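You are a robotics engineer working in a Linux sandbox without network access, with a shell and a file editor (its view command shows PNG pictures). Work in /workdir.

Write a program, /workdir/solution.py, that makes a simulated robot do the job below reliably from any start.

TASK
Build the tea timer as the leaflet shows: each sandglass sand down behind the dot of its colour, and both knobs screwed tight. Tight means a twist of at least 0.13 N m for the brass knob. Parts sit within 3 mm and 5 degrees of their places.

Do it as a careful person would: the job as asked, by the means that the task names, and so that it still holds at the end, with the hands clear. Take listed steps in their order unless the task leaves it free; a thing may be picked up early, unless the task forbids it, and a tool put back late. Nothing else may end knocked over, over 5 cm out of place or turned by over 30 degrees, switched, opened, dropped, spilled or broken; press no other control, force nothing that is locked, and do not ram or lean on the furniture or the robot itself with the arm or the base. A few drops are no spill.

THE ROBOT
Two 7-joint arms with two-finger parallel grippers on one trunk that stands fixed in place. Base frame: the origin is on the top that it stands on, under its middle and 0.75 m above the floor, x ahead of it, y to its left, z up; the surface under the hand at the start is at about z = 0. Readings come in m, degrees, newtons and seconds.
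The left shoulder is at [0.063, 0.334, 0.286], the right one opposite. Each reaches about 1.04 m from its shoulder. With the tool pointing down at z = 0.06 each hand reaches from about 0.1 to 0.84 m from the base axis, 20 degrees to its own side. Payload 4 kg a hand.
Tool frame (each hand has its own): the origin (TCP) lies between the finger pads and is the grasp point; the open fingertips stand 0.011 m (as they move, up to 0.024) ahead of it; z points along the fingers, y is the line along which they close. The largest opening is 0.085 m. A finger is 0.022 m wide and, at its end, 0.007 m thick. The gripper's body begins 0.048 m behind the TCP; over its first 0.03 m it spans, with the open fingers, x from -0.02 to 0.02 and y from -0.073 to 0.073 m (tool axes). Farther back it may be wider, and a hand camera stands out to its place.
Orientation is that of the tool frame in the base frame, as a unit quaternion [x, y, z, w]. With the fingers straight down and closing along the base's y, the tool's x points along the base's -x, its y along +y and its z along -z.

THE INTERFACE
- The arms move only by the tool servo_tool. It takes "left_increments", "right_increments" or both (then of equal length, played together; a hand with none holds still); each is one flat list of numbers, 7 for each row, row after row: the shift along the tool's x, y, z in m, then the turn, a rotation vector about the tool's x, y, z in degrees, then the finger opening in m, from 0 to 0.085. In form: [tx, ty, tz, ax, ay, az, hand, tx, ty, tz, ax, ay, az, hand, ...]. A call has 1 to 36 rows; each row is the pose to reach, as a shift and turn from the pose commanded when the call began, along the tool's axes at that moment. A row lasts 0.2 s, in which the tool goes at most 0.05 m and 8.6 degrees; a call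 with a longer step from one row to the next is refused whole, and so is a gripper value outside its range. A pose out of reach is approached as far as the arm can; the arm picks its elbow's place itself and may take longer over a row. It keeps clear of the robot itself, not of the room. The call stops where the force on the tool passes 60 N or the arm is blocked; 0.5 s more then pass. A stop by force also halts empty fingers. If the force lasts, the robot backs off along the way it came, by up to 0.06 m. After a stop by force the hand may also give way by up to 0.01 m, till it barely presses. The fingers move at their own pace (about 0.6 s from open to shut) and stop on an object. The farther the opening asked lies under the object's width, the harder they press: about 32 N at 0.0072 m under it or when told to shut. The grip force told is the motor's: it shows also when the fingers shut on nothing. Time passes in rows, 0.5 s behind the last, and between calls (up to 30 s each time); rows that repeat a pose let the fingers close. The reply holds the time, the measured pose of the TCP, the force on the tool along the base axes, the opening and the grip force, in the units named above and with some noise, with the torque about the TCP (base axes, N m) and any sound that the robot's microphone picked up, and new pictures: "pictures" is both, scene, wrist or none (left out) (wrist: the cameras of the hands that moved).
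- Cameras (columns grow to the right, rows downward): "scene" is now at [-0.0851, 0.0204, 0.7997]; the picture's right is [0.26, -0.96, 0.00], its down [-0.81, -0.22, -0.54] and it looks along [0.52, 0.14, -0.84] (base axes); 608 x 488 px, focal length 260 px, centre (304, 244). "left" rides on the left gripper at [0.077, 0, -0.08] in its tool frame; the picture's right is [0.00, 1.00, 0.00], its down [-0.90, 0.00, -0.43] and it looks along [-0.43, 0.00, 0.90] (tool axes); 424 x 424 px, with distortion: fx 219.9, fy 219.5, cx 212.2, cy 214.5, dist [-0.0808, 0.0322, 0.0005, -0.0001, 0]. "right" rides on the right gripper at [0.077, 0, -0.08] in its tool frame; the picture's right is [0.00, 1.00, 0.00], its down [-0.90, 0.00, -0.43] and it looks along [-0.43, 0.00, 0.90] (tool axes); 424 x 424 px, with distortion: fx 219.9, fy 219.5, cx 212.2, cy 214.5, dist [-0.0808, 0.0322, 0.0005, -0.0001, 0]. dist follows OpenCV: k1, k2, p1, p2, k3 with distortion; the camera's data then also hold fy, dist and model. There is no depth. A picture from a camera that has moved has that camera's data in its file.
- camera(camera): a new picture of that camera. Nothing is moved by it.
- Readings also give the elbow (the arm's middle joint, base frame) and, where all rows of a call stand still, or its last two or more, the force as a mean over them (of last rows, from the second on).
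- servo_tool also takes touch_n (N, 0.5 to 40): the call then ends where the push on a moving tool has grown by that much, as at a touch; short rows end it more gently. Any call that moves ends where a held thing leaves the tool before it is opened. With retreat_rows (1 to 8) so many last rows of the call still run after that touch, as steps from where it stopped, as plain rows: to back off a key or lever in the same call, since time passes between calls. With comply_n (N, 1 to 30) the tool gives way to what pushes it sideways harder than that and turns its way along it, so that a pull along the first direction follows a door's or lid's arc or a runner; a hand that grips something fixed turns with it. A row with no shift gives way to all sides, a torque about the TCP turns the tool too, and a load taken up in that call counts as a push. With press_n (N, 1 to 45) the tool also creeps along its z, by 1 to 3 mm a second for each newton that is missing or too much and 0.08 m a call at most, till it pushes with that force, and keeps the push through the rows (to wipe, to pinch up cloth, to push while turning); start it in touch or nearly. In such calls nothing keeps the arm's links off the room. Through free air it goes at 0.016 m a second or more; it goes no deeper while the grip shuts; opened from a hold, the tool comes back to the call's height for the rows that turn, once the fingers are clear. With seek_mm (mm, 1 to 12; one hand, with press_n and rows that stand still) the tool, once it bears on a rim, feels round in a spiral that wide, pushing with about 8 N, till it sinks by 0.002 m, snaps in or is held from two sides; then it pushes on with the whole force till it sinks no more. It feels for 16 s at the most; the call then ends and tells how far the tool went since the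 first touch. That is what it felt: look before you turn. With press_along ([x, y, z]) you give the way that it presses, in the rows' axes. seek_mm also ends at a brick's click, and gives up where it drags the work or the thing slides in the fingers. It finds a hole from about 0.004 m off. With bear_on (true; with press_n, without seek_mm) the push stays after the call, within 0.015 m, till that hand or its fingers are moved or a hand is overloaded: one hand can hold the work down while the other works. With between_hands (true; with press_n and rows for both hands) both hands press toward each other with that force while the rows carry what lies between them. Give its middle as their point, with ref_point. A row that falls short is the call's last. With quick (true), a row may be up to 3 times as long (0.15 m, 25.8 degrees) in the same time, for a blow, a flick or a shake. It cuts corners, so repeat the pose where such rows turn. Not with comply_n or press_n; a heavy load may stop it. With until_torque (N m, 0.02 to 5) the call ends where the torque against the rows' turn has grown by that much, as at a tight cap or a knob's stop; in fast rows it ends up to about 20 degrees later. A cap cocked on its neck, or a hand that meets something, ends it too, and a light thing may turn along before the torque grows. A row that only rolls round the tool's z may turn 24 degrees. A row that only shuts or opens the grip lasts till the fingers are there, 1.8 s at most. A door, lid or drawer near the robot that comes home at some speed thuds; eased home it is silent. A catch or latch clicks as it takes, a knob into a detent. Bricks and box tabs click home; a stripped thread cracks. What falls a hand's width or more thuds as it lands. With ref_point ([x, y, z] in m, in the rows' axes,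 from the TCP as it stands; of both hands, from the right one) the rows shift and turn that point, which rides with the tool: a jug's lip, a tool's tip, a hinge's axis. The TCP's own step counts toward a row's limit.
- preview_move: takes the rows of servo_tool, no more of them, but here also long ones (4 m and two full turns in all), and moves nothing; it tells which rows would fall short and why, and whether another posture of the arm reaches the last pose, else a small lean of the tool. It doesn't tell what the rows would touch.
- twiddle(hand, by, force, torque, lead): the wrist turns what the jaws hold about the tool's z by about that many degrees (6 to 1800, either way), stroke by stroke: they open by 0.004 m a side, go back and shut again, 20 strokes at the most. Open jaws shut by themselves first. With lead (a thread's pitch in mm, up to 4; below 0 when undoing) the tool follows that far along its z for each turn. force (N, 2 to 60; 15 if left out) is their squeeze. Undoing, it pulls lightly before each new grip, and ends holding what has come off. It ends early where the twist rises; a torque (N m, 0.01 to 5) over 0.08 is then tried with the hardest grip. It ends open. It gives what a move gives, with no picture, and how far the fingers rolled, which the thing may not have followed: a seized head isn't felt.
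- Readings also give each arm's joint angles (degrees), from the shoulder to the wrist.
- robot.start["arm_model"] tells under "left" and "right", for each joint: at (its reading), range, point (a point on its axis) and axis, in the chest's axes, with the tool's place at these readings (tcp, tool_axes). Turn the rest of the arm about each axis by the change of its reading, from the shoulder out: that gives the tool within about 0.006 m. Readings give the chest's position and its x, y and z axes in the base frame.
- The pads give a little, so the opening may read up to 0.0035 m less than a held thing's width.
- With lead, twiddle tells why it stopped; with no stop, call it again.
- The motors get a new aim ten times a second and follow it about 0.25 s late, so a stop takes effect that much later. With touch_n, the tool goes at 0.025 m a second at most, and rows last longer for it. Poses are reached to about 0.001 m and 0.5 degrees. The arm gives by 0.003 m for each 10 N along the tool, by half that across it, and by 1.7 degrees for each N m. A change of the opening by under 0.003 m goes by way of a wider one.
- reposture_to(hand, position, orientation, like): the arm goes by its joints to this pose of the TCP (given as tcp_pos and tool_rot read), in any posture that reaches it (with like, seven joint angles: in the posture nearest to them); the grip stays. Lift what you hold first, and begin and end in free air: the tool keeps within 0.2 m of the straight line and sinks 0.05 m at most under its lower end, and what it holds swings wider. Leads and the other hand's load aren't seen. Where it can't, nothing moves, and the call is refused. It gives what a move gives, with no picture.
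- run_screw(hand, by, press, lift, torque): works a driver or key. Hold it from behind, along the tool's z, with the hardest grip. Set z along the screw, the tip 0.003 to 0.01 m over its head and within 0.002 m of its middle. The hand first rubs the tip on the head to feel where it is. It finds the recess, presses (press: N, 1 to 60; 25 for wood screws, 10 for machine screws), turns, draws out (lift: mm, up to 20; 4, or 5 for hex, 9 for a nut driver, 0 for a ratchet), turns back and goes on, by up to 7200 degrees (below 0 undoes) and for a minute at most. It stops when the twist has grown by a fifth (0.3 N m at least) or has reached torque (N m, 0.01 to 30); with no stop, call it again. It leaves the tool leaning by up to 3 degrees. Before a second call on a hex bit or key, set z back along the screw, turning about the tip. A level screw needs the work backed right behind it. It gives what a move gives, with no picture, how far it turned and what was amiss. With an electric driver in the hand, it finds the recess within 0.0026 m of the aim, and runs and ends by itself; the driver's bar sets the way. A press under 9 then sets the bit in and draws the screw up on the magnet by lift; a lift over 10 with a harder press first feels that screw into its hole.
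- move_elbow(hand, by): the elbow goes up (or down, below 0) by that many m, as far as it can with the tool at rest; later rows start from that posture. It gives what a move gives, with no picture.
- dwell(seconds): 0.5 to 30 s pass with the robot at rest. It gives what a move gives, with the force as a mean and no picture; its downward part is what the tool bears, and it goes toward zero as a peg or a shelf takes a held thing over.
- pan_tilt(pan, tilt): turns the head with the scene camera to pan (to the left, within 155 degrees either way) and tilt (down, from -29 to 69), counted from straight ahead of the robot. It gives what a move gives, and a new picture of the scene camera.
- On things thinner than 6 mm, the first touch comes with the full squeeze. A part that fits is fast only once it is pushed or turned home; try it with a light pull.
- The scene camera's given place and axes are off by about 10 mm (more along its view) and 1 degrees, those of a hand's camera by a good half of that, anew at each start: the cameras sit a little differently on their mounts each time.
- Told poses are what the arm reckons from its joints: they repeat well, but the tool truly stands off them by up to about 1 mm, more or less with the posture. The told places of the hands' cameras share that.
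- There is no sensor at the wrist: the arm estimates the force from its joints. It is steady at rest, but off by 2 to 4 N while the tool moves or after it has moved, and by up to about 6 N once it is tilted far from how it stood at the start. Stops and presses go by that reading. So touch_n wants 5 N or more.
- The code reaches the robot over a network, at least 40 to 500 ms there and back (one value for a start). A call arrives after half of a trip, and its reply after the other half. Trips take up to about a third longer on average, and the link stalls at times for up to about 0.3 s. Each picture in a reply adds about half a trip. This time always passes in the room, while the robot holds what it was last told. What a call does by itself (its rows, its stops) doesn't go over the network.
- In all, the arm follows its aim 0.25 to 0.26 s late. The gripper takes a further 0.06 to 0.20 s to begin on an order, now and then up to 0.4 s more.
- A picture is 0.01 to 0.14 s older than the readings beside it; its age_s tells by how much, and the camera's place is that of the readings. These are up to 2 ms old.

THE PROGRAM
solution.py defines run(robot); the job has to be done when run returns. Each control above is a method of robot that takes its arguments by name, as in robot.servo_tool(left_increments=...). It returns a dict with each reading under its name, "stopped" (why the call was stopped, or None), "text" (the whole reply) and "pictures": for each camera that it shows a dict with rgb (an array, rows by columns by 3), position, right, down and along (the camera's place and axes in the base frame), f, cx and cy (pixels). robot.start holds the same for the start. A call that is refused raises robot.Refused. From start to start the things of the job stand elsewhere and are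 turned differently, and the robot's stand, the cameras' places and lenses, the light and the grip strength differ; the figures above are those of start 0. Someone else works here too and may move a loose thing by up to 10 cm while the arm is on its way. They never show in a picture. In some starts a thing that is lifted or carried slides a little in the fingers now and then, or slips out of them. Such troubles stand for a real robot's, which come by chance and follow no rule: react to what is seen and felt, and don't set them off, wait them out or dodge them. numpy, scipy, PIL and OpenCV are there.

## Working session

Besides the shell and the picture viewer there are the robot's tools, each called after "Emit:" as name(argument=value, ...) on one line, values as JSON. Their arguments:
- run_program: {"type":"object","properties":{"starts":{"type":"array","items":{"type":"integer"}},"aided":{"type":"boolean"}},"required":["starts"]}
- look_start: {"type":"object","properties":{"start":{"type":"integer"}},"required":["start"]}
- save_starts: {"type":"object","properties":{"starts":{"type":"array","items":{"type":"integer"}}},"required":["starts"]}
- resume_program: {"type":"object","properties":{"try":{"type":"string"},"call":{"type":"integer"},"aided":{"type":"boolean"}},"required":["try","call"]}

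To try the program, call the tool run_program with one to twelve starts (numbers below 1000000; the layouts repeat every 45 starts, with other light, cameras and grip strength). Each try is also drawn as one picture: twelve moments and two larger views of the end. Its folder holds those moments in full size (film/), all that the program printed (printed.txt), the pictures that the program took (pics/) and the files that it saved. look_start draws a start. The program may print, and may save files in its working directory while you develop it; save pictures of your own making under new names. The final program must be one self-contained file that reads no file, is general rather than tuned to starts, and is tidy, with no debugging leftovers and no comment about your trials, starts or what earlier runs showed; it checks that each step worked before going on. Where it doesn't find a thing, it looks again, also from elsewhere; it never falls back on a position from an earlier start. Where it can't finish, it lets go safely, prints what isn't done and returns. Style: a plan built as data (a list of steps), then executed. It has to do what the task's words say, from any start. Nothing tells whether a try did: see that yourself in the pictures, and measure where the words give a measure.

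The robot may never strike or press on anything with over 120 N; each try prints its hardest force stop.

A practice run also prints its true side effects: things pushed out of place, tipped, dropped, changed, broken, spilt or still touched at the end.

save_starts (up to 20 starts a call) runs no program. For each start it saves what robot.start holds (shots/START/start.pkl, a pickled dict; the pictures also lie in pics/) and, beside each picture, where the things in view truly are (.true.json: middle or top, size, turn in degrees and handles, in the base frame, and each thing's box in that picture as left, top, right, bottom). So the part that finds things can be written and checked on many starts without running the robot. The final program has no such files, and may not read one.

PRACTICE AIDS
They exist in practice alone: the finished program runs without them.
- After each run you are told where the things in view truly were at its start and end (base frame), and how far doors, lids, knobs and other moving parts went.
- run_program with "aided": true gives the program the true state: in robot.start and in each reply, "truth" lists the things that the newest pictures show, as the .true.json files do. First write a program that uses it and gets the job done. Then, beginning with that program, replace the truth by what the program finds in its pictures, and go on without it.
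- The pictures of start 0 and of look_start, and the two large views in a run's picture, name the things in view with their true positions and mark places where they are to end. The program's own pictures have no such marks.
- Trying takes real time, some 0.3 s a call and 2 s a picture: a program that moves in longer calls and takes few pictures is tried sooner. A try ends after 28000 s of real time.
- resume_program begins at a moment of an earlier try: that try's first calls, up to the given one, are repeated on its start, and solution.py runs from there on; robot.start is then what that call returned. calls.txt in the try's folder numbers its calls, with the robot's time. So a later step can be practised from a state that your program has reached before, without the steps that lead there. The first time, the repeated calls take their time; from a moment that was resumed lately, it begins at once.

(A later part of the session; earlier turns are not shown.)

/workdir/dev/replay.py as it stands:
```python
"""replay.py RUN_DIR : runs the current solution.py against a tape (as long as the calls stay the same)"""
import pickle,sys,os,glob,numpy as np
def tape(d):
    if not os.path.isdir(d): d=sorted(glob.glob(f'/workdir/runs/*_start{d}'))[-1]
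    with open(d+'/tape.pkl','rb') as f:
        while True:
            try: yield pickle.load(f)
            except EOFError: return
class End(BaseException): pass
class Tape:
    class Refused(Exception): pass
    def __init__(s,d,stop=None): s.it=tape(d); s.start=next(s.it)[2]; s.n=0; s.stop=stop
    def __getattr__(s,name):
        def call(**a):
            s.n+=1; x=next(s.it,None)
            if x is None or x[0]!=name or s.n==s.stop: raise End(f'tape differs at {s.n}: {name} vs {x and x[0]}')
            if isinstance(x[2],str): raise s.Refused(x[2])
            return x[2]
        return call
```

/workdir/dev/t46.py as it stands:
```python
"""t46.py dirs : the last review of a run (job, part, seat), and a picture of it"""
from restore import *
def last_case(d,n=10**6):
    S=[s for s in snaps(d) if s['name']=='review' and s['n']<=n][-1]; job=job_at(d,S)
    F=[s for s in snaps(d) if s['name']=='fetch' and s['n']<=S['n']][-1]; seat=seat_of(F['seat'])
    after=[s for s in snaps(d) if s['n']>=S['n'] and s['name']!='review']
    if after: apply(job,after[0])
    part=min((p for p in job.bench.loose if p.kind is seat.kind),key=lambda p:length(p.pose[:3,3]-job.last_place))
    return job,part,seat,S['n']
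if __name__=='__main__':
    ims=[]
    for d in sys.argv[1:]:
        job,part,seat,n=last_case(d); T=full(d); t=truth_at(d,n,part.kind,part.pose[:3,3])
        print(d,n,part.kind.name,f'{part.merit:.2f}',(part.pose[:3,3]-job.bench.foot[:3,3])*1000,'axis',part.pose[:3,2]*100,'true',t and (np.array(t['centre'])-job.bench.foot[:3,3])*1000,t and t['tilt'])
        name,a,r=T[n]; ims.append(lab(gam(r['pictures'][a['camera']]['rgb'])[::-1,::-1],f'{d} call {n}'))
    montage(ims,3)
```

```bash
cd /workdir && cat src/40_parts.py src/50_rig.py
```

```text
# ---------------------------------------------------------------- the parts

GLASS_COLOURS = ("green", "yellow", "red")
FOOT_TOP, ROD_TOP = 0.024, 0.131
SOCKET_Y, ROD_Y = (0.04, 0.0, -0.04), (0.072, -0.072)
DOTS = np.array([(-0.027, y, FOOT_TOP) for y in SOCKET_Y])


def foot_pieces(colours):
    dots = [lathe(colour, [(8.25, z)], x, y) for colour, (x, y, z) in zip(colours, DOTS / MM)]
    rods = [lathe("yellow", profile, 0, y / MM) for y in ROD_Y
            for profile in ([(2.8, FOOT_TOP / MM), (2.8, 120)], [(2.6, 120), (2.6, ROD_TOP / MM)])]
    return dots + rods


def both_ends(colour, *profiles):
    return [lathe(colour, [(r, side * z) for r, z in profile]) for profile in profiles for side in (1, -1)]


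def points_mm(xs, ys, zs):
    return np.array(list(itertools.product(xs, ys, zs))) * MM


def leanings(tilts, step=10):
    """Turns that lean a thing's axis by each of the tilts, toward every side."""
    return [turn(Z, bearing) @ turn(Y, tilt) for tilt in tilts for bearing in range(0, 360, step)]


def sand_sign(kind, pose, view, solids):
    """Whether the lower bulb shows more of the glass's colour than the upper one."""
    caps = [silhouette(view, piece, pose) for piece in kind.pieces[:2]]
    tints = []
    for end in (-1, 1):
        points = carry(pose, points_mm((0, 4, -4), (0, 4, -4), end * np.array([14, 18, 22, 26])))
        pixels = view.project(points)
        clear = view.sees(points, solids) & (beyond(pixels, caps[0]) > 2) & (beyond(pixels, caps[1]) > 2)
        if clear.sum() < 4:
            return 0.0
        tints.append(np.median(sample(view.tints[kind.colour], pixels[clear])))
    return np.clip((tints[0] - tints[1]) / 0.25, -1, 1)


def hole_sign(kind, pose, view, solids):
    """Whether the knob's collar, where it faces the camera, shows its dark hole."""
    points = carry(pose, np.vstack([points_mm((-1, 1), (-1, 1), [-9.4]), lathe(None, [(5.5, -9.4)]).points]))
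    if angle(-pose[:3, 2], view.pose[:3, 3] - points[0]) > 60 or not view.sees(points, solids).all():
        return 0.0
    light = sample(view.tints["light"], view.project(points))
    return 2 * ramp(np.median(light[4:]) - light[:4].min(), 0.15, 0.5) - 1


def no_sign(kind, pose, view, solids):
    return 0.0


# A way to hold a part: how little it is liked, and the tool's pose in the part's frame.
Grasp = namedtuple("Grasp", "cost pose")


def grasps(width, *table, offset=0):
    """Each row: cost, lean off the axis, where the tool's line meets the axis, how far the tips go past it (mm)."""
    return [Grasp(cost, shift((offset * MM, 0, height * MM)) @ turn(Y, 180 + lean) @ shift(Z * (past * MM - fingertip(width))))
            for cost, tilt, height, past in table for lean in {tilt, -tilt}]


# The last resort for a long part that lies in a tight spot: with the very fingertips, anywhere along it.
PINCHES = [(8 + height / 20, lean, height, 3.5) for height in (-36, -18, 0, 18, 36) for lean in (90, 72, 108, 55, 125)]


@dataclass(eq=False)
class Kind:
    """The build of a sort of part. Its own frame has the origin in its middle and z up as it is to sit."""
    name: str
    colour: str
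    pieces: list
    solid: Solid
    inside: np.ndarray    # points that show its colour; a search hangs the first on a coloured spot
    beside: np.ndarray    # points around it that do not
    rests: list           # the ways it may be turned when it is found
    sign: callable        # how much a view speaks for a pose being the right way up, from -1 to 1
    width: float
    grasps: list          # those that will do for building it in
    holds: list           # those that only get it off the table
    spins: range = range(0, 360, 15)    # turns about its axis that leave it the same

    @property
    def surface(self):
        return np.vstack([piece.points for piece in self.pieces])


def sandglass(colour):
    tube = lathe(None, [(11, -30.5), (11, 30.5)])
    return Kind(colour + " sandglass", colour,
                both_ends(colour, [(11.9, 30.4), (11.9, 42.3)], [(6, 42.3), (5.5, 48)]) + [tube],
                drum(np.eye(4), 0.012, -0.048, 0.048),
                inside=points_mm((0, 6, -6), (0, 6, -6), (37, -37)),
                beside=np.vstack([points_mm((-16, 16), (-16, 16), (-37, 0, 37)), points_mm([0], [0], (-60, 0, 60))]),
                rests=[np.eye(4)] + leanings((68, 79, 90, 101, 112)), sign=sand_sign, width=0.024,
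                grasps=grasps(0.024, (0, 0, 36, 12), (0.7, 20, 35, 9), (2, 35, 32, 4)),
                holds=grasps(0.024, (0, 90, -36, 9), (0.7, 72, -36, 6), (0.7, 108, -36, 6), (1.5, 55, -36, 3.5),
                             (1.5, 125, -36, 3.5), (2.5, 90, -8, 9), (3, 70, -8, 6), (3, 110, -8, 6),
                             (1, 180, -36, 12), (1.7, 160, -35, 9), *PINCHES))


GLASSES = {colour: sandglass(colour) for colour in GLASS_COLOURS}
PILLAR = Kind("pillar", "walnut",
              both_ends("walnut", [(7.5, 30.5), (9.6, 34.3), (9.6, 42.4)])
              + [lathe("walnut", [(6.5, -30), (8.8, -17), (9.3, 0), (8.8, 17), (6.5, 30)])],
              drum(np.eye(4), 0.01, -0.0425, 0.0425),
              inside=points_mm([0], [0], (0, 12, -12, 24, -24, 36, -36)),
              beside=np.vstack([points_mm((-14, 14), (-14, 14), (-30, 0, 30)), points_mm((-4, 4), (-4, 4), (-54, 54))]),
              rests=[np.eye(4)] + leanings((70, 80, 90)), sign=no_sign, width=0.0195,
              grasps=grasps(0.0195, (0, 0, 36, 20), (0.7, 20, 32, 14), (2, 35, 32, 6)),
              holds=grasps(0.0195, (0, 90, -34, 7), (0.7, 72, -34, 4), (0.7, 108, -34, 4), (2, 90, -5, 7), *PINCHES))
PLATE = Kind("top plate", "walnut", [Piece(points_mm((-87, 87), (-20, 20), (-5.5, 5.5)), "walnut")],
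             box((-0.087, -0.02, -0.0055), (0.087, 0.02, 0.0055)),
             inside=points_mm((0, 20, -20, 56, -56, 80, -80), (0, 13, -13), [0]),
             beside=np.vstack([points_mm((-70, 0, 70), (-29, 29), [0]), points_mm((-96, 96), (-12, 0, 12), [0])]),
             rests=[turn(Z, bearing) for bearing in range(0, 180, 4)],
             sign=no_sign, width=0.04, spins=range(0, 360, 180),
             grasps=grasps(0.04, (0, 0, 0, 8), (1, 15, 0, 6), (2, 30, 0, 4), (2.5, 45, 0, 2), (1.5, 0, 0, 3.5)),
             holds=[grasp for offset in (35, -35, 60, -60)
                    for grasp in grasps(0.04, (0, 0, 0, 7), (0.5, 15, 0, 6), (1, 30, 0, 4), (1.5, 45, 0, 2), offset=offset)])
KNOB = Kind("brass knob", "yellow",
            [lathe("yellow", [(12.7, -2.8), (13.3, -2), (13.3, 8.7), (12.6, 9.6)]), lathe("yellow", [(7, -9.4), (7, -2.5)])],
            drum(np.eye(4), 0.0135, -0.0095, 0.0095),
            inside=points_mm((0, 7, -7), (0, 7, -7), (3.4, 0, 7)),
            beside=np.vstack([points_mm((-17, 17), (-17, 17), [3]), points_mm((-6, 6), (-6, 6), (-19, 19))]),
            rests=[np.eye(4), turn(X, 180)] + leanings((44, 90), 30), sign=hole_sign, width=0.0267,
            grasps=grasps(0.0267, (0, 0, 3.4, 7), (1, 20, 3.4, 6), (2, 35, 3.4, 4), (2.5, 55, 3.4, 4),
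                          (3, 72, 3.4, 6), (3.5, 90, 3.4, 8)),
            holds=grasps(0.0267, (0, 90, 3.4, 8), (0.3, 108, 3.4, 6), (0.8, 125, 3.4, 4), (1, 72, 3.4, 6),
                         (1, 160, 3.4, 3), (1.5, 180, 3.4, 4)))
KINDS = [PLATE, *GLASSES.values(), PILLAR, KNOB]


def lowest(kind, poses):
    return carry(poses, kind.surface)[..., 2].min(-1)


def placed(kind, pose):
    return kind.solid._replace(pose=pose)


# ---------------------------------------------------------------- moving

CAMERA = np.array([0.077, 0, -0.08])
AIMS = along(CAMERA, [(-0.26, side, 0.97) for side in (0, 0.45, -0.45)])  # into the clear part of a hand's picture
WIDE_OPEN = 0.085
PARKED = np.array([4.0, -22, 0, 80, 0, 65, 0])  # joint angles: high over its own shoulder, out of the other's way
ESCAPES = unit(np.array([Z, Z + X, Z - X, Z + Y, Z - Y]))  # the ways in which a hand may get out of a tight spot
TRAVEL_GAP, VIEW_GAP = 0.015, 0.02
NOTHING = np.zeros((0, 4))

# A way to a pose: its cost, and the joint angles at the pose and at the end of each move that starts there.
Reach = namedtuple("Reach", "cost pose joints ends")
OUT_OF_REACH = Reach(np.inf, None, None, None)


def other(hand):
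    return HANDS[1 - HANDS.index(hand)]


class Rig:
    """The robot's controls, with moves that keep clear of what `scenery` returns."""

    def __init__(self, robot, scenery):
        self.robot, self.state, self.scenery = robot, robot.start, scenery
        self.arms = {hand: Arm(hand, robot.start) for hand in HANDS}
        self.opening = {hand: WIDE_OPEN for hand in HANDS}
        self.load = {hand: NOTHING for hand in HANDS}
        self.random = np.random.default_rng(0)
        head = np.array(robot.start["pictures"]["scene"]["position"])
        self.stand = [drum(np.eye(4), 0.065, 0, 0.08), box((-0.06, -0.04, 0.06), (0.095, 0.04, 0.12)),
                      capsule((0.005, 0, 0.1), head, 0.035), capsule(head, head + 0.1 * Z, 0.12),
                      box((-2, -0.01, 0), (-0.1, 0.01, 2)), box((-2, -2, 0), (-0.33, 2, 2))]
        self.stand += [capsule(arm.shoulder * (1, 1, 0), arm.shoulder, 0.055) for arm in self.arms.values()]

    def pose(self, hand):
        turned = Rotation.from_quat(self.state[hand + "_tool_rot"]).as_rotvec()
        return shift(self.state[hand + "_tcp_pos"]) @ spin(turned)

    def joints(self, hand):
        return np.array(self.state[hand + "_joint angles"])

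    def balls(self, hand):
        return np.vstack([hand_balls(self.state[hand + "_opening"]), self.load[hand]])

    def obstacles(self, hand, alone=False):
        """All that the arm has to keep clear of; if `alone`, once the other arm is parked."""
        rival = other(hand)
        joints = PARKED if alone else self.joints(rival)
        solids = self.stand + self.scenery() + self.arms[rival].solids(joints, self.state[rival + "_opening"])
        if len(self.load[rival]):
            solids.append(capsule(*carry(self.arms[rival].frames(joints)[2], self.load[rival][[0, -1], :3]), 0.022))
        return solids

    def call(self, control, **arguments):
        """Runs a control and tells why it stopped early, if it did."""
        try:
            self.state = getattr(self.robot, control)(**arguments)
        except self.robot.Refused as refusal:
            raise NoWay(f"{control} was refused: {refusal}") from None
        return self.state["stopped"]

    def rows(self, hand, steps, **options):
        rows = np.c_[steps[:, :3, 3], np.degrees(rotation_vector(steps)), np.full(len(steps), self.opening[hand])]
        return self.call("servo_tool", **{hand + "_increments": rows.ravel().tolist()}, **options)

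    def slide(self, hand, goal, stride=0.02, **options):
        """Moves the tool in a straight line, `stride` per row."""
        while True:
            step = np.linalg.inv(self.pose(hand)) @ goal
            count = int(max(length(step[:3, 3]) / stride, np.degrees(length(rotation_vector(step))) / 8)) + 1
            stopped = self.rows(hand, between(np.eye(4), step, count)[:36], **options)
            if stopped or count <= 36:
                return stopped

    def hold_still(self, hand, count, **options):
        return self.rows(hand, np.tile(np.eye(4), (count, 1, 1)), **options)

    def grip(self, hand, opening):
        if opening != self.opening[hand]:
            self.opening[hand] = opening
            self.hold_still(hand, 4)
        return self.state[hand + "_opening"]

    def reach(self, hand, pose, ends, balls, solids, gap=0.0):
        """The best posture for a pose from which the servo can also go straight to each of the `ends`."""
        arm = self.arms[hand]
        joints, cost = arm.postures(pose, solids)
        cost = cost + np.abs(joints - self.joints(hand)).max(-1) / 300
        best = [i for i in np.argsort(cost)[:10] if np.isfinite(cost[i])]
        if not best:
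            return OUT_OF_REACH
        lines = [between(pose, end, 9) for end in ends]
        tracks = [arm.follow(joints[best], [pose], 4)]
        tracks += [arm.follow(tracks[0][:, 0], line) for line in lines]
        every = np.concatenate(tracks, 1)
        error = np.abs(arm.frames(every)[2] - np.concatenate([[pose], *lines])).max((1, 2, 3))
        tight = crowding(arm.gaps(every, balls, solids) - gap, np.r_[LINK_RADII, balls[:, 3]])
        cost = np.where(error < 0.002, cost[best] + (arm.strain(every) + tight).max(-1), np.inf)
        i = np.argmin(cost)
        return Reach(cost[i], pose, tracks[0][i, 0], [track[i, -1] for track in tracks[1:]])

    def easiest(self, hand, poses, ends, balls, solids):
        """The best reach among several poses, each with its own ends."""
        every = np.stack([poses, *ends], 1)
        rough = crowding(ball_gaps(every, balls, solids), balls[:, 3]).max(-1)
        free = np.flatnonzero(np.isfinite(rough))
        if len(free):
            rough[free] += self.arms[hand].postures(every[free], solids)[1].min(-1).max(-1)
        best = OUT_OF_REACH
        for i in np.argsort(rough)[:6]:
            if rough[i] + 0.3 < best.cost:
                best = min(best, self.reach(hand, poses[i], every[i, 1:], balls, solids), key=lambda way: way.cost)
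        return best

    def either_hand(self, poses, ends, balls):
        """The hand that reaches one of the poses best while the other is parked, and its way."""
        ways = {hand: self.easiest(hand, poses, ends, balls, self.obstacles(hand, alone=True)) for hand in HANDS}
        return min(ways.items(), key=lambda item: item[1].cost)

    def route(self, hand, goal, barred):
        """Stops in joint space that lead to the goal without the barred legs, by a roadmap that is checked as needed."""
        arm, start = self.arms[hand], self.joints(hand)
        balls, solids = self.balls(hand), self.obstacles(hand)
        stops = [start, goal, PARKED]
        for joints, way in itertools.product((start, goal), ESCAPES):
            line = shift(np.arange(1, 9)[:, None] * 0.03 * way) @ arm.frames(joints)[2]
            stops += list(arm.follow(joints, line)[[1, 3, 7]])
        stops, checked = np.array(stops), {}
        for _ in range(6):
            gaps = np.minimum(arm.gaps(stops, balls, solids).min(-1) - 0.001, TRAVEL_GAP)
            usable = (gaps >= TRAVEL_GAP) & np.isfinite(arm.strain(stops))
            usable[:2] = True
            weights = (np.abs(stops[:, None] - stops).max(-1) + 20) * np.outer(usable, usable)
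            while True:
                for (i, j), free in checked.items():
                    weights[i, j] *= free
                before = dijkstra(weights, indices=0, return_predecessors=True)[1]
                path = [1]
                while before[path[0]] >= 0:
                    path.insert(0, before[path[0]])
                if path[0] != 0:
                    break
                for i, j in zip(path, path[1:]):
                    if (i, j) not in checked:
                        line = np.linspace(stops[i], stops[j], int(np.abs(stops[i] - stops[j]).max() / 1.5) + 2)
                        checked[i, j] = (arm.gaps(line, balls, solids).min() >= min(gaps[i], gaps[j])
                                         and all(np.abs(stops[[i, j]] - leg).max() > 10 for leg in barred))
                if all(checked[leg] for leg in zip(path, path[1:])):
                    return stops[path]
            pairs = self.random.choice(stops[usable], (2, 25))
            blend = pairs[0] + self.random.random((25, 1)) * (pairs[1] - pairs[0])
            stops = np.vstack([stops, blend + self.random.normal(0, 20, (25, 7))])
        raise NoWay(f"the {hand} arm has no free way")

    def travel(self, hand, goal):
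        """Takes the arm to the joint angles through free air, by another route where the robot refuses one."""
        barred = []
        for _ in range(6):
            stops = self.route(hand, goal, barred)
            for leg in zip(stops, stops[1:]):
                if not self._swing(hand, *leg):
                    barred.append(leg)
                    break
            else:
                return
        raise NoWay(f"the {hand} arm has no free way")

    def _swing(self, hand, start, end):
        """One leg in joint space, split as long as the tool would stray far. Tells whether it ended as planned."""
        joints = np.linspace(start, end, 21)
        tools = self.arms[hand].frames(joints)[2]
        track = tools[:, :3, 3]
        line = np.linspace(track[0], track[-1], 21)
        if length(track - line).max() > 0.12 or track[:, 2].min() < line[:, 2].min() - 0.03:
            return self._swing(hand, start, joints[10]) and self._swing(hand, joints[10], end)
        if np.abs(end - start).max() > 0.2:
            quaternion = Rotation.from_matrix(tools[-1, :3, :3]).as_quat()
            try:
                stopped = self.call("reposture_to", hand=hand, position=track[-1].tolist(),
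                                    orientation=quaternion.tolist(), like=end.tolist())
            except NoWay:
                return False
            if stopped:
                raise Trouble(f"the {hand} arm was stopped: {stopped}")
        return np.abs(self.joints(hand) - end).max() < 25

    def face(self, hand, target, reach, slants, dislike, reserved=(), floor=0.0):
        """Takes the camera to a clear view of the target from a side that `dislike` spares, the hand staying over the floor."""
        solids, balls = self.obstacles(hand) + list(reserved), self.balls(hand)
        rays = np.array([leaning[:3, 2] for leaning in leanings(180 - np.array(slants), 20)])
        reaches = reach * np.array([1, 1.2, 1.45])
        lines = target - rays[:, None] * np.arange(0.02, reach, 0.005)[:, None]
        cost = dislike(rays) + 4 * (1 - ramp(distance(lines, solids)[:, 6:].min(-1), 0, 0.02))
        cost += 2 * (distance(lines[:, :6], reserved).min(-1) < 0.002)
        cameras = along(target - reaches[:, None, None] * rays, rays)
        poses = cameras[:, :, None, None] @ turn(Z, np.arange(0, 360, 45))[:, None] @ np.linalg.inv(AIMS)
        cost = cost[:, None, None] + np.array([0, 1, 2.2])[:, None, None, None] + np.tile([0, 0.8, 0.8], (8, 1))
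        poses, cost, solids = poses.reshape(-1, 4, 4), cost.ravel(), solids + [box((-2, -2, -1), (2, 2, floor))]
        free = np.flatnonzero(ball_gaps(poses, balls, solids).min(-1) > VIEW_GAP + 0.003)
        free = free[np.argsort(cost[free])[:1000]]
        joints, awkward = self.arms[hand].postures(poses[free], solids)
        cost = cost[free] + (1.5 * awkward + np.abs(joints - self.joints(hand)).max(-1) / 80).min(-1)
        for i in free[np.argsort(cost)[:min(np.isfinite(cost).sum(), 25)]]:
            way = self.reach(hand, poses[i], [], balls, solids, VIEW_GAP)
            if np.isfinite(way.cost):
                with contextlib.suppress(NoWay):
                    self.travel(hand, way.joints)
                    return True
        return False

    def park(self, hand):
        """Takes an arm out of the way. Where it is hemmed in, the other arm goes first, and then it rises by touch."""
        for attempt, name in enumerate([hand, other(hand)] * 4):
            if attempt > 2 and self.pose(name)[2, 3] < 0.33:
                self.slide(name, raised(self.pose(name), 0.05), 0.005, touch_n=10)
            with contextlib.suppress(NoWay):
                if np.abs(self.joints(name) - PARKED).max() > 10:
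                    self.travel(name, PARKED)
                if name == hand:
                    return
        raise NoWay(f"the {hand} arm is hemmed in")

    def snap(self, hand, mount):
        picture = self.robot.camera(camera=hand)["pictures"][hand]
        near = [name for name in HANDS if length(self.pose(name)[:3, 3] - self.pose(hand)[:3, 3]) < 0.3]
        return View(picture, mount, [(self.pose(name), self.state[name + "_opening"]) for name in near])
```

```bash
cd /workdir && ls runs/022_start1552 runs/022_start1552/film | head -40; cat src/60_bench.py
```

```text
runs/022_start1552:
calls.txt
film
film.png
log.txt
pics
printed.txt
snaps.pkl
solution.py
tape.pkl

runs/022_start1552/film:
00_0s.png
01_43s.png
02_98s.png
03_147s.png
04_210s.png
05_325s.png
06_501s.png
07_691s.png
08_859s.png
09_1007s.png
10_1256s.png
11_1471s.png
# ---------------------------------------------------------------- the bench

# Where a part belongs: on which post of the foot, and how high its middle is as it enters and when it sits.
Seat = namedtuple("Seat", "kind post entry height")
ANCHORED, ADRIFT = 0.2 * MM, 1.5 * MM  # the sway of a watching camera, with and without a correction against the timer
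# Where the arms stay out until the foot is found.
UNSEEN = [box((0.16, -0.6, 0), (2, 2, 0.27)), box((-1, 0.44, 0), (2, 2, 2)), box((0.66, -2, 0), (2, 2, 2))]


def surroundings(place):
    """The keep-out zones of the tea corner round the place where the timer is built: walls, leaflet, cups and kettle."""
    walls = [box((-1, 0.54, 0), (2, 2, 2), place), box((0.45, -2, 0), (2, 2, 2), place)]
    leaflet = box((0.31, -0.1, 0), (1, 0.55, 0.31), place)
    cups = [drum(place @ shift((x, y, 0)), 0.041, 0, 0.073) for x in (0.174, 0.275) for y in (-0.013, 0.075)]
    kettle = [drum(place @ shift((0.218, -0.13, 0)), 0.07, 0, 0.152), box((0.155, -0.245, 0), (0.265, -0.13, 0.27), place),
              box((0.19, -0.13, 0.1), (0.26, -0.04, 0.152), place)]
    return [*walls, leaflet, *cups, *kettle]


class Bench:
    """What is known about the things on the table, and the looking that keeps it up to date."""

    def __init__(self, robot, kinds):
        self.rig = Rig(robot, lambda: self.solids() + self.unseen)
        self.mounts = {hand: np.zeros(6) for hand in HANDS}
        self.room, self.unseen = [], UNSEEN
        self.foot, self.colours = None, None
        self.unused = list(kinds)   # the parts that are neither built in nor held
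        self.loose = []             # sightings of those
        self.built = {}             # (kind, post): its seat
        self.looks = []             # the target and the direction of each picture taken on a tour

    def seat_pose(self, seat):
        posts = {"left rod": ROD_Y[0], "right rod": ROD_Y[1], "middle": 0.0, **dict(zip(self.colours, SOCKET_Y))}
        return self.foot @ shift((0, posts[seat.post], seat.height)) @ turn(Z, 90)

    def timer(self):
        """The foot with all that is built on it."""
        if self.foot is None:
            return []
        rods = [drum(self.foot @ shift(Y * y), 0.003, 0, ROD_TOP) for y in ROD_Y]
        parts = [placed(seat.kind, self.seat_pose(seat)) for seat in self.built.values()]
        return [box((-0.04, -0.09, 0), (0.04, 0.09, FOOT_TOP), self.foot)] + rods + parts

    def solids(self):
        return [TABLE] + self.room + self.timer() + [placed(seen.kind, seen.pose) for seen in self.loose]

    def missing(self):
        """The parts that are about, but have not been sighted."""
        return list((Counter(self.unused) - Counter(seen.kind for seen in self.loose)).elements())

    def forget(self, part):
        self.loose = [seen for seen in self.loose if seen is not part]

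    @contextlib.contextmanager
    def without(self, part):
        """Leaves a loose part out of account for a while."""
        loose = self.loose
        self.forget(part)
        try:
            yield
        finally:
            self.loose = loose

    def snap(self, hand):
        return self.rig.snap(hand, self.mounts[hand])

    def tour(self, hand, target, reach, count):
        """Pictures of the target from different sides, and from other ones than before where that is easy."""
        self.rig.park(other(hand))
        views, earlier = [], [ray for point, ray in self.looks if length(point - target) < 0.015]

        def known(rays):
            return (sum(6 * np.exp(-(angle(rays, view.ray(target)) / 32) ** 2) for view in views)
                    + sum(np.exp(-(angle(rays, ray) / 20) ** 2) for ray in earlier))

        floor = max((2 * kind.solid.half[2] + 0.008 for kind in self.missing()), default=0.0)  # one may stand anywhere
        while len(views) < count and self.rig.face(hand, target, reach, (20, 35, 50), known, floor=floor):
            views.append(self.snap(hand))
        self.looks += [(target, view.ray(target)) for view in views]
        return views

    def nearer_hand(self, point):
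        return HANDS[int(point[1] < 0)]

    def inspect(self, target, reach, count=3):
        """A tour with the nearer hand or, if that gets too few views, with the other as well."""
        hand = self.nearer_hand(target)
        views = self.tour(hand, target, reach, count)
        return views if len(views) > 1 else views + self.tour(other(hand), target, reach, count - len(views))

    def spot_foot(self, hands):
        """Looks over the table from above till the three dots show."""
        for hand, y in itertools.product(hands, (0, 0.15, -0.15)):
            middle = np.array([0.28, y, 0])
            for view in self.tour(hand, middle, 0.45, 1):
                score, foot, colours = spot_foot(view, middle, 0.25)
                if score > 0.5 and self.colours in (None, colours):
                    self.foot, self.colours = foot, colours
                    return hand
        raise Trouble("the foot is not to be seen")

    def calibrate(self, hand):
        for reach in (0.22, 0.25):
            views = self.tour(hand, self.foot[:3, 3] + 0.03 * Z, reach, 4)
            found = calibrate(views, self.foot, self.colours) if views else Fit(None, 0)
            if found.support > FOUND:
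                self.foot = found.pose
                return
            self.mounts[hand][:] = 0
            self.spot_foot([hand])
        raise Trouble(f"the {hand} camera gets no clear view of the foot")

    def landmarks(self):
        """The pieces by which the timer is recognised: dots, rods, and the sandglasses and plate once they sit."""
        seats = [seat for seat in self.built.values() if seat.kind not in (PILLAR, KNOB)]
        return foot_pieces(self.colours) + [Piece(carry(np.linalg.inv(self.foot) @ self.seat_pose(seat), piece.points), piece.colour)
                                            for seat in seats for piece in seat.kind.pieces]

    def screens(self):
        """The parts that may hide a landmark."""
        return ([placed(seat.kind, self.seat_pose(seat)) for seat in self.built.values() if seat.kind not in GLASSES.values()]
                + [placed(seen.kind, seen.pose) for seen in self.loose])

    def shows_foot(self, views, screens):
        """Whether enough of the timer's outline is open to the views to measure it by."""
        lines = [line for view in views for line in outline(view, self.landmarks(), self.foot, self.screens() + screens)]
        return sum(len(points) for points, _, _ in lines) > 40 * len(views)

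    def track_foot(self, views, screens=()):
        """Follows the foot, which slides easily, and tells whether the views still show it."""
        stayed, moved = (fit(self.landmarks(), self.foot, views, (way, way, 0.02, 0.01, 0.01, way / 2), self.screens() + list(screens))
                         for way in (1, 5))
        found = moved if moved.support > stayed.support + 0.04 else stayed
        if found.support > TRACKED:
            self.foot = found.pose
        return found.support > TRACKED

    def anchor(self, view, point, screens):
        """Puts a view's camera right against the timer, so that the arm's errors drop out. Gives the correction."""
        view.sway = ANCHORED
        found = fit(self.landmarks(), self.foot, [view], (1, 1, 0.7, 0.1, 0.1, 0.1), self.screens() + screens, shift(point), (3, 2, 2))
        correction = self.foot @ np.linalg.inv(found.pose)
        view.told = correction @ view.told
        return correction

    def find_foot(self, hand):
        """Looks for the foot where it was, then all over the table."""
        for _ in range(2):
            views = self.tour(hand, self.foot[:3, 3] + 0.05 * Z, 0.25, 3)
            if self.track_foot(views):
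                return
            last = self.foot
            for score, foot, colours in sorted((spot_foot(view, last[:3, 3], 0.15) for view in views), key=lambda spot: -spot[0]):
                self.foot = foot if colours == self.colours else last
                if self.track_foot(views):
                    return
            self.foot = last
            self.spot_foot([hand])
        raise Trouble("the foot is not to be seen")

    def seated(self, seat, views):
        """Whether the views show the part of a seat in its place."""
        built, screens = self.built, [placed(seat.kind, self.seat_pose(seat))]
        self.built = {place: taken for place, taken in built.items() if place != seat[:2]}
        if self.shows_foot(views, screens):
            self.track_foot(views, screens)
        self.built, goal = built, self.seat_pose(seat)
        solids = [solid for solid in self.timer() if length(solid.pose[:3, 3] - goal[:3, 3]) > 0.012]
        lean = 0.5 if seat.kind in (KNOB, PLATE) else 3
        pose, support = fit(seat.kind.pieces, goal, views, (2, 2, 2, lean, lean, 1), solids)
        off = pose[:3, 3] - goal[:3, 3]
        return support > 0.35 and max(length(off[:2]), abs(off[2])) < 0.003 and angle(pose[:3, 2], Z) < 5

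    def verify(self, seats, views):
        """Looks whether parts sit, and once more from other sides before they count as loose again."""
        upset = [seat for seat in seats if not self.seated(seat, views)]
        upset = [seat for seat in upset if not self.seated(seat, self.inspect(self.seat_pose(seat)[:3, 3], 0.2))]
        for seat in upset:
            del self.built[seat[:2]]
            self.unused.append(seat.kind)
            self.loose.append(Sighting(seat.kind, self.seat_pose(seat), 0.0))
        if upset:
            raise Trouble("out of place: " + ", ".join(seat.kind.name for seat in upset))

    def review(self, views, centre, span, guess=None):
        """Measures the loose parts round the centre anew and searches there for those that are missing."""
        for part in [seen for seen in self.loose if length(seen.pose[:2, 3] - centre[:2]) < span]:
            self.forget(part)
            solids = self.solids()
            again = sight(part.kind, part.pose, views, solids)
            if again.merit > SURE:
                self.loose.append(again)
            elif again.merit > FOUND or sum(view.sees(carry(part.pose, part.kind.inside), solids).all() for view in views) < 2:
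                self.loose.append(part)
        found = identify(self.missing(), views, np.r_[centre[:2] - span, 0], np.r_[centre[:2] + span, 0.13],
                         self.solids()[1:], [guess] if guess else [])
        self.loose += found
        return found

    def scan(self, spot):
        self.review(self.inspect(spot, 0.3), spot, 0.2)

    def hunting_spots(self):
        sideways = (0.22, -0.22, 0, 0.4, -0.4)
        return [self.foot[:3, 3] * (0, 1, 0) + (x, y, 0.03) for x in (0.28, 0.42, 0.12) for y in sideways]

    def survey(self):
        """Finds the foot, learns how the cameras sit, and finds the parts on both sides."""
        for hand in HANDS:
            self.rig.slide(hand, raised(self.rig.pose(hand), max(0.36 - self.rig.pose(hand)[2, 3], 0)), 0.04)
        for hand in HANDS:
            self.rig.park(hand)
        self.spot_foot(HANDS)
        self.room, self.unseen = surroundings(shift(self.foot[:3, 3])), [box((0.1, -0.5, 0), (0.45, 0.5, 0.1))]
        for hand in HANDS:
            self.calibrate(hand)
        self.room = surroundings(shift(self.foot[:3, 3]))
        for spot in self.hunting_spots()[:3]:
            if self.missing():
                self.scan(spot)
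        self.unseen = []

    def locate(self, kind, near):
        """A fresh, close sighting of a loose part of this kind. Looks about for it, first round `near`."""
        spots = sorted(self.hunting_spots(), key=lambda spot: length(spot - near))
        spots.insert(0, near * (1, 1, 0) + 0.03 * Z)
        for _ in range(len(spots) + 10):
            known = [seen for seen in self.loose if seen.kind is kind]
            if known:
                guess = min(known, key=lambda seen: length(seen.pose[:3, 3] - near))
                centre = guess.pose[:3, 3]
                views = self.inspect(centre, 0.22 if kind is PLATE else 0.19)
                self.forget(guess)
                for seen in self.review(views, centre, 0.14, guess):
                    if seen.kind is kind and length(seen.pose[:3, 3] - centre) < 0.03:
                        return seen, views
                spots.insert(0, centre * (1, 1, 0) + 0.03 * Z)
            elif spots:
                self.scan(spots.pop(0))
        raise Missing(f"the {kind.name} is nowhere to be seen")
```

View /workdir/runs/022_start1552/film.png

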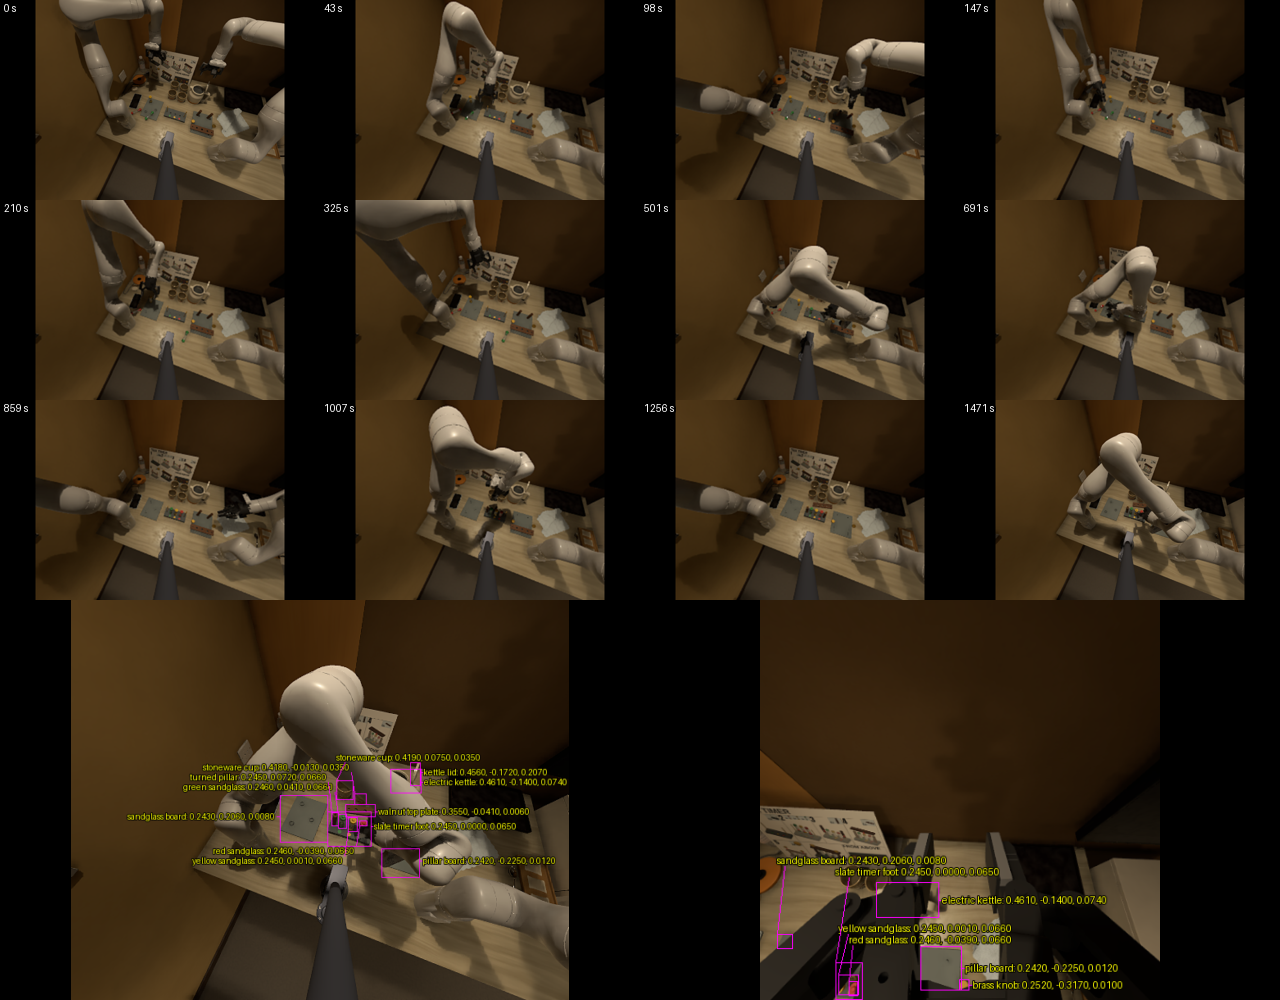

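```bash
cd /workdir && ls runs | sed 's/_.*//' | uniq -c | tr '\n' ' '; echo; for d in runs/01[3-9]_* runs/022_*; do f=$d/printed.txt; if grep -q "slipped" $f 2>/dev/null; then echo "$d: $(grep slipped $f | sed 's/.*: the //; s/ slipped.*//' | tr '\n' ';')"; fi; done; cat dev/t56.py; cat dev/restore.py
```

```text
      1 002       1 005       2 006       1 007       1 008       1 009      12 010       2 011       1 012       5 013      12 014      12 015      12 016      12 017      12 018       8 019       1 020       1 021       8 022 
runs/015_start487: top plate;
runs/015_start491: brass knob;
runs/016_start917: green sandglass;
runs/016_start935: brass knob;
runs/018_start2003: brass knob;
runs/022_start1531: red sandglass;brass knob;
from t49 import *
import t46
def test(name,job,part,seat):
    t=time.time()
    if job.choose(part,seat).hand: r='TAKEN'
    else:
        try: h,w,m=job.way_out(part,seat); r=f'{h[0]}{(m[:2,3]*1000).round()} c{w.cost:.1f}'
        except NoWay: r='stuck'
    print(name,part.kind.name[:3],r,f'{time.time()-t:.0f}s',end=' ; ',flush=True)
if sys.argv[1]=='real':
    for d in (1360,1386,1364,1382,1488): test(d,*t46.last_case(d)[:3])
else:
    B=jobs()
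    for i in [0,3,43,48,53,74,121,126,139,145,149,152,171,178,193,205,209,214,236,279,284,290]: test(i,*sample(B,i))
print()
"""restore(dir_or_start, name, n): a Job as it was at the first snapshot `name` with call number >= n, on the tape"""
import pickle,os,glob,sys
import lib
from lib import *
from replay import tape,End
from recs import gam,lab,montage
np.set_printoptions(precision=1,suppress=True,linewidth=220)
BY={k.name:k for k in KINDS}
TN={'pillar':'turned pillar','top plate':'walnut top plate'}
def rdir(d): return d if os.path.isdir(str(d)) else sorted(glob.glob(f'/workdir/runs/*_start{d}'))[-1]
def snaps(d):
    out=[]
    with open(rdir(d)+'/snaps.pkl','rb') as f:
        while True:
            try: out.append(pickle.load(f))
            except EOFError: return out
_T={}
def full(d):
    d=rdir(d)
    if d not in _T: _T.clear(); _T[d]=list(tape(d))
    return _T[d]
class Play:
    class Refused(Exception): pass
    def __init__(s,T,n): s.T=T; s.n=n; s.start=T[0][2]
    def __getattr__(s,name):
        def call(**a):
            s.n+=1; x=s.T[s.n] if s.n<len(s.T) else None
            if x is None or x[0]!=name: raise End(f'tape differs at {s.n}: {name} vs {x and x[0]}')
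            if isinstance(x[2],str): raise s.Refused(x[2])
            return x[2]
        return call
def seat_of(t): return Seat(BY[t[0]],*t[1:])
def apply(job,S):
    b=job.bench
    for h in HANDS: b.mounts[h][:]=S['mounts'][h]
    b.room=[Solid(*x) for x in S['room']]; b.unseen=[Solid(*x) for x in S['unseen']]; b.foot=S['foot']; b.colours=S['colours']
    b.unused=[BY[k] for k in S['unused']]; b.loose=[Sighting(BY[x[0]],*x[1:]) for x in S['loose']]
    b.built={seat_of(x)[:2]:seat_of(x) for x in S['built']}
    job.last_place=S['last']; job.origin=S.get('origin'); job.correction=S.get('correction'); job.rig.opening=dict(S['opening'])
    if S['held']: job.hold(S['held'][0],BY[S['held'][1]],S['held'][2])
def job_at(d,S):
    T=full(d); job=Job(Play(T,S['n']),PLAN); apply(job,S)
    job.rig.state=next(x[2] for x in T[S['n']::-1] if not isinstance(x[2],str) and x[0]!='camera')
    return job
def restore(d,name,n=0):
    S=next(s for s in snaps(d) if s['name']==name and s['n']>=n)
    return job_at(d,S),(seat_of(S['seat']) if S['seat'] else None)
def truth_at(d,n,kind,near):
    ts=[t for x in full(d)[max(n-1,0):n+1] if not isinstance(x[2],str) for t in x[2].get('truth') or [] if t['name']==TN.get(kind.name,kind.name)]
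    return min(ts,key=lambda t:length(near-t['centre'])) if ts else None
def overlay(v,pieces,pose,size=50,sc=4,solids=(),at=None,span=2):
    c=v.project((pose[:3,3] if at is None else at)[None])[0].round().astype(int); o=c-size
    M=np.array([[sc,0,-o[0]*sc+sc/2-.5],[0,sc,-o[1]*sc+sc/2-.5]]); im=gam(cv2.warpAffine(v.rgb,M,(int(2*size*sc),int(2*size*sc)),flags=cv2.INTER_CUBIC),0.55)
    for pts,n,col in outline(v,pieces,pose,solids):
        px=v.project(carry(pose,pts)); e,w=find_edges(v,px,n,col,span)
        for p,q,k in zip(px,e,w):
            cv2.circle(im,tuple((M@np.r_[p,1]).round().astype(int)),1,(0,255,255) if k>0.3 and length(p-q)<1.2 else (255,0,255),-1)
    return im[::-1,::-1]
```

```bash
cd /workdir/dev && cat t46.py t49.py && sed -n 1,60p ../src/20_arm.py | grep -n -A22 "def hand_balls"; cat ../src/20_arm.py | sed -n 1,140p | grep -n "def \|^[A-Z_]* =" 
```

```text
"""t46.py dirs : the last review of a run (job, part, seat), and a picture of it"""
from restore import *
def last_case(d,n=10**6):
    S=[s for s in snaps(d) if s['name']=='review' and s['n']<=n][-1]; job=job_at(d,S)
    F=[s for s in snaps(d) if s['name']=='fetch' and s['n']<=S['n']][-1]; seat=seat_of(F['seat'])
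    after=[s for s in snaps(d) if s['n']>=S['n'] and s['name']!='review']
    if after: apply(job,after[0])
    part=min((p for p in job.bench.loose if p.kind is seat.kind),key=lambda p:length(p.pose[:3,3]-job.last_place))
    return job,part,seat,S['n']
if __name__=='__main__':
    ims=[]
    for d in sys.argv[1:]:
        job,part,seat,n=last_case(d); T=full(d); t=truth_at(d,n,part.kind,part.pose[:3,3])
        print(d,n,part.kind.name,f'{part.merit:.2f}',(part.pose[:3,3]-job.bench.foot[:3,3])*1000,'axis',part.pose[:3,2]*100,'true',t and (np.array(t['centre'])-job.bench.foot[:3,3])*1000,t and t['tilt'])
        name,a,r=T[n]; ims.append(lab(gam(r['pictures'][a['camera']]['rgb'])[::-1,::-1],f'{d} call {n}'))
    montage(ims,3)
"""t49.py seed count : share of dropped rests that no hand can take"""
from restore import *
import time
CASES={'glass':(1386,234),'pillar':(1360,473),'knob':(1364,651)}
def jobs():
    import t46
    if os.path.exists('cache/bases.pkl'): return pickle.load(open('cache/bases.pkl','rb'))
    out={}
    for k,(d,n) in CASES.items():
        S=[s for s in snaps(d) if s['name']=='review'][-1]; T=full(d)
        st={a:b for a,b in T[0][2].items() if a!='truth'}
        state=next(x[2] for x in T[S['n']::-1] if not isinstance(x[2],str) and x[0]!='camera')
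        F=[s for s in snaps(d) if s['name']=='fetch' and s['n']<=S['n']][-1]
        out[k]=(st,S,{a:b for a,b in state.items() if a not in('truth','pictures')},F['seat'])
    pickle.dump(out,open('cache/bases.pkl','wb')); return out
class R0:
    def __init__(s,st): s.start=st
def sample(B,i):
    rng=np.random.default_rng(i); k=['glass','pillar','knob'][i%3]; st,S,state,seat=B[k]
    job=Job(R0(st),PLAN); apply(job,S); job.rig.state=state; seat=seat_of(seat); b=job.bench; kind=seat.kind
    move=shift((rng.choice([0.245,0.295])-b.foot[0,3],rng.choice([-0.1,-0.05,0,0,0,0.05,0.1])-b.foot[1,3],0))
    b.foot=move@b.foot; b.room=surroundings(shift(b.foot[:3,3])); b.loose=[p._replace(pose=move@p.pose) for p in b.loose if p.kind is not kind]
    solids=b.solids()[1:]+job.rig.stand[:1]+job.rig.stand[-2:]; pts=np.vstack([q.points for q in kind.pieces])
    while True:
        rest=turn(Z,rng.uniform(0,360))@turn(Y,rng.choice([0,180,180,44,90]) if kind is KNOB else 90)
        pose=shift((b.foot[0,3]+rng.uniform(-0.2,0.16),b.foot[1,3]+rng.uniform(-0.3,0.3),-lowest(kind,rest)))@rest
        if distance(carry(pose,pts),solids).min()>0: break
    if kind is not KNOB and rng.random()<0.6:
        way=unit(np.cross(Z,pose[:3,2]))*rng.choice([-1,1])*0.002
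        for _ in range(int(rng.uniform(10,70))):
            if distance(carry(shift(way)@pose,pts),solids).min()<0 or pose[0,3]<0: break
            pose=shift(way)@pose
    part=Sighting(kind,pose,0.9); b.loose.append(part); return job,part,seat
if __name__=='__main__':
    B=jobs(); a,n=int(sys.argv[1]),int(sys.argv[2]); ids=[int(x) for x in sys.argv[3:]] or range(a,n); bad=[]; t=time.time()
    for i in ids:
        job,part,seat=sample(B,i)
        try: job.choose(part,seat)
        except NoWay: bad.append(i)
    print('bad',len(bad),'of',len(ids),'by kind',np.bincount(np.array(bad,int)%3,minlength=3),round(time.time()-t),'s:',*bad)
23:def hand_balls(opening):
24-    finger = FINGER_BALLS * (1, 1, -1, 1) + (0, opening / 2, fingertip(opening), 0)
25-    finger = np.vstack([finger, (finger[-1] + KNUCKLE) / 2, KNUCKLE])
26-    mirrored = [finger * (x, y, 1, 1) for x in (1, -1) for y in (1, -1)]
27-    return np.vstack(mirrored + [BODY_BALLS])
28-
29-
30-def link_centres(shoulder, elbow, wrist):
31-    """The centres of the balls that cover the upper arm and the forearm."""
32-    upper = [shoulder + (elbow - shoulder) * share for share in (0.4, 0.6, 0.8, 1)]
33-    return np.stack(upper + [elbow + (wrist - elbow) * share for share in (0.25, 0.5, 0.75, 1)], -2)
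34-
35-
36-def ball_gaps(poses, balls, solids):
37-    """The gaps between the solids and the balls that ride on each pose."""
38-    return distance(carry(poses, balls[:, :3]), solids) - balls[:, 3]
39-
40-
41-def crowding(gaps, radii):
42-    """A cost for narrow gaps, endless at a touch. The bulkier a piece, the more room it wants."""
43-    return np.where(gaps < 0, np.inf, 3 * np.maximum(1 - gaps / (0.004 + 0.5 * radii), 0) ** 2).max(-1)
44-
45-
4:FINGER_BALLS = np.array([
8:BODY_BALLS = np.array([
12:KNUCKLE = np.array([7, 57, -78, 15]) * MM
13:LINK_RADII = np.array([65, 65, 70, 80, 65, 60, 60, 70]) * MM
14:JOINT_MARGIN = 11.0
15:SWIVELS = np.arange(-90, 91, 15)
18:def fingertip(opening):
23:def hand_balls(opening):
30:def link_centres(shoulder, elbow, wrist):
36:def ball_gaps(poses, balls, solids):
41:def crowding(gaps, radii):
49:    def __init__(self, name, start):
67:    def frames(self, joints):
78:    def postures(self, poses, solids):
103:    def strain(self, joints):
108:    def follow(self, joints, poses, rounds=2):
122:    def gaps(self, joints, balls, solids):
130:    def solids(self, joints, opening):
```

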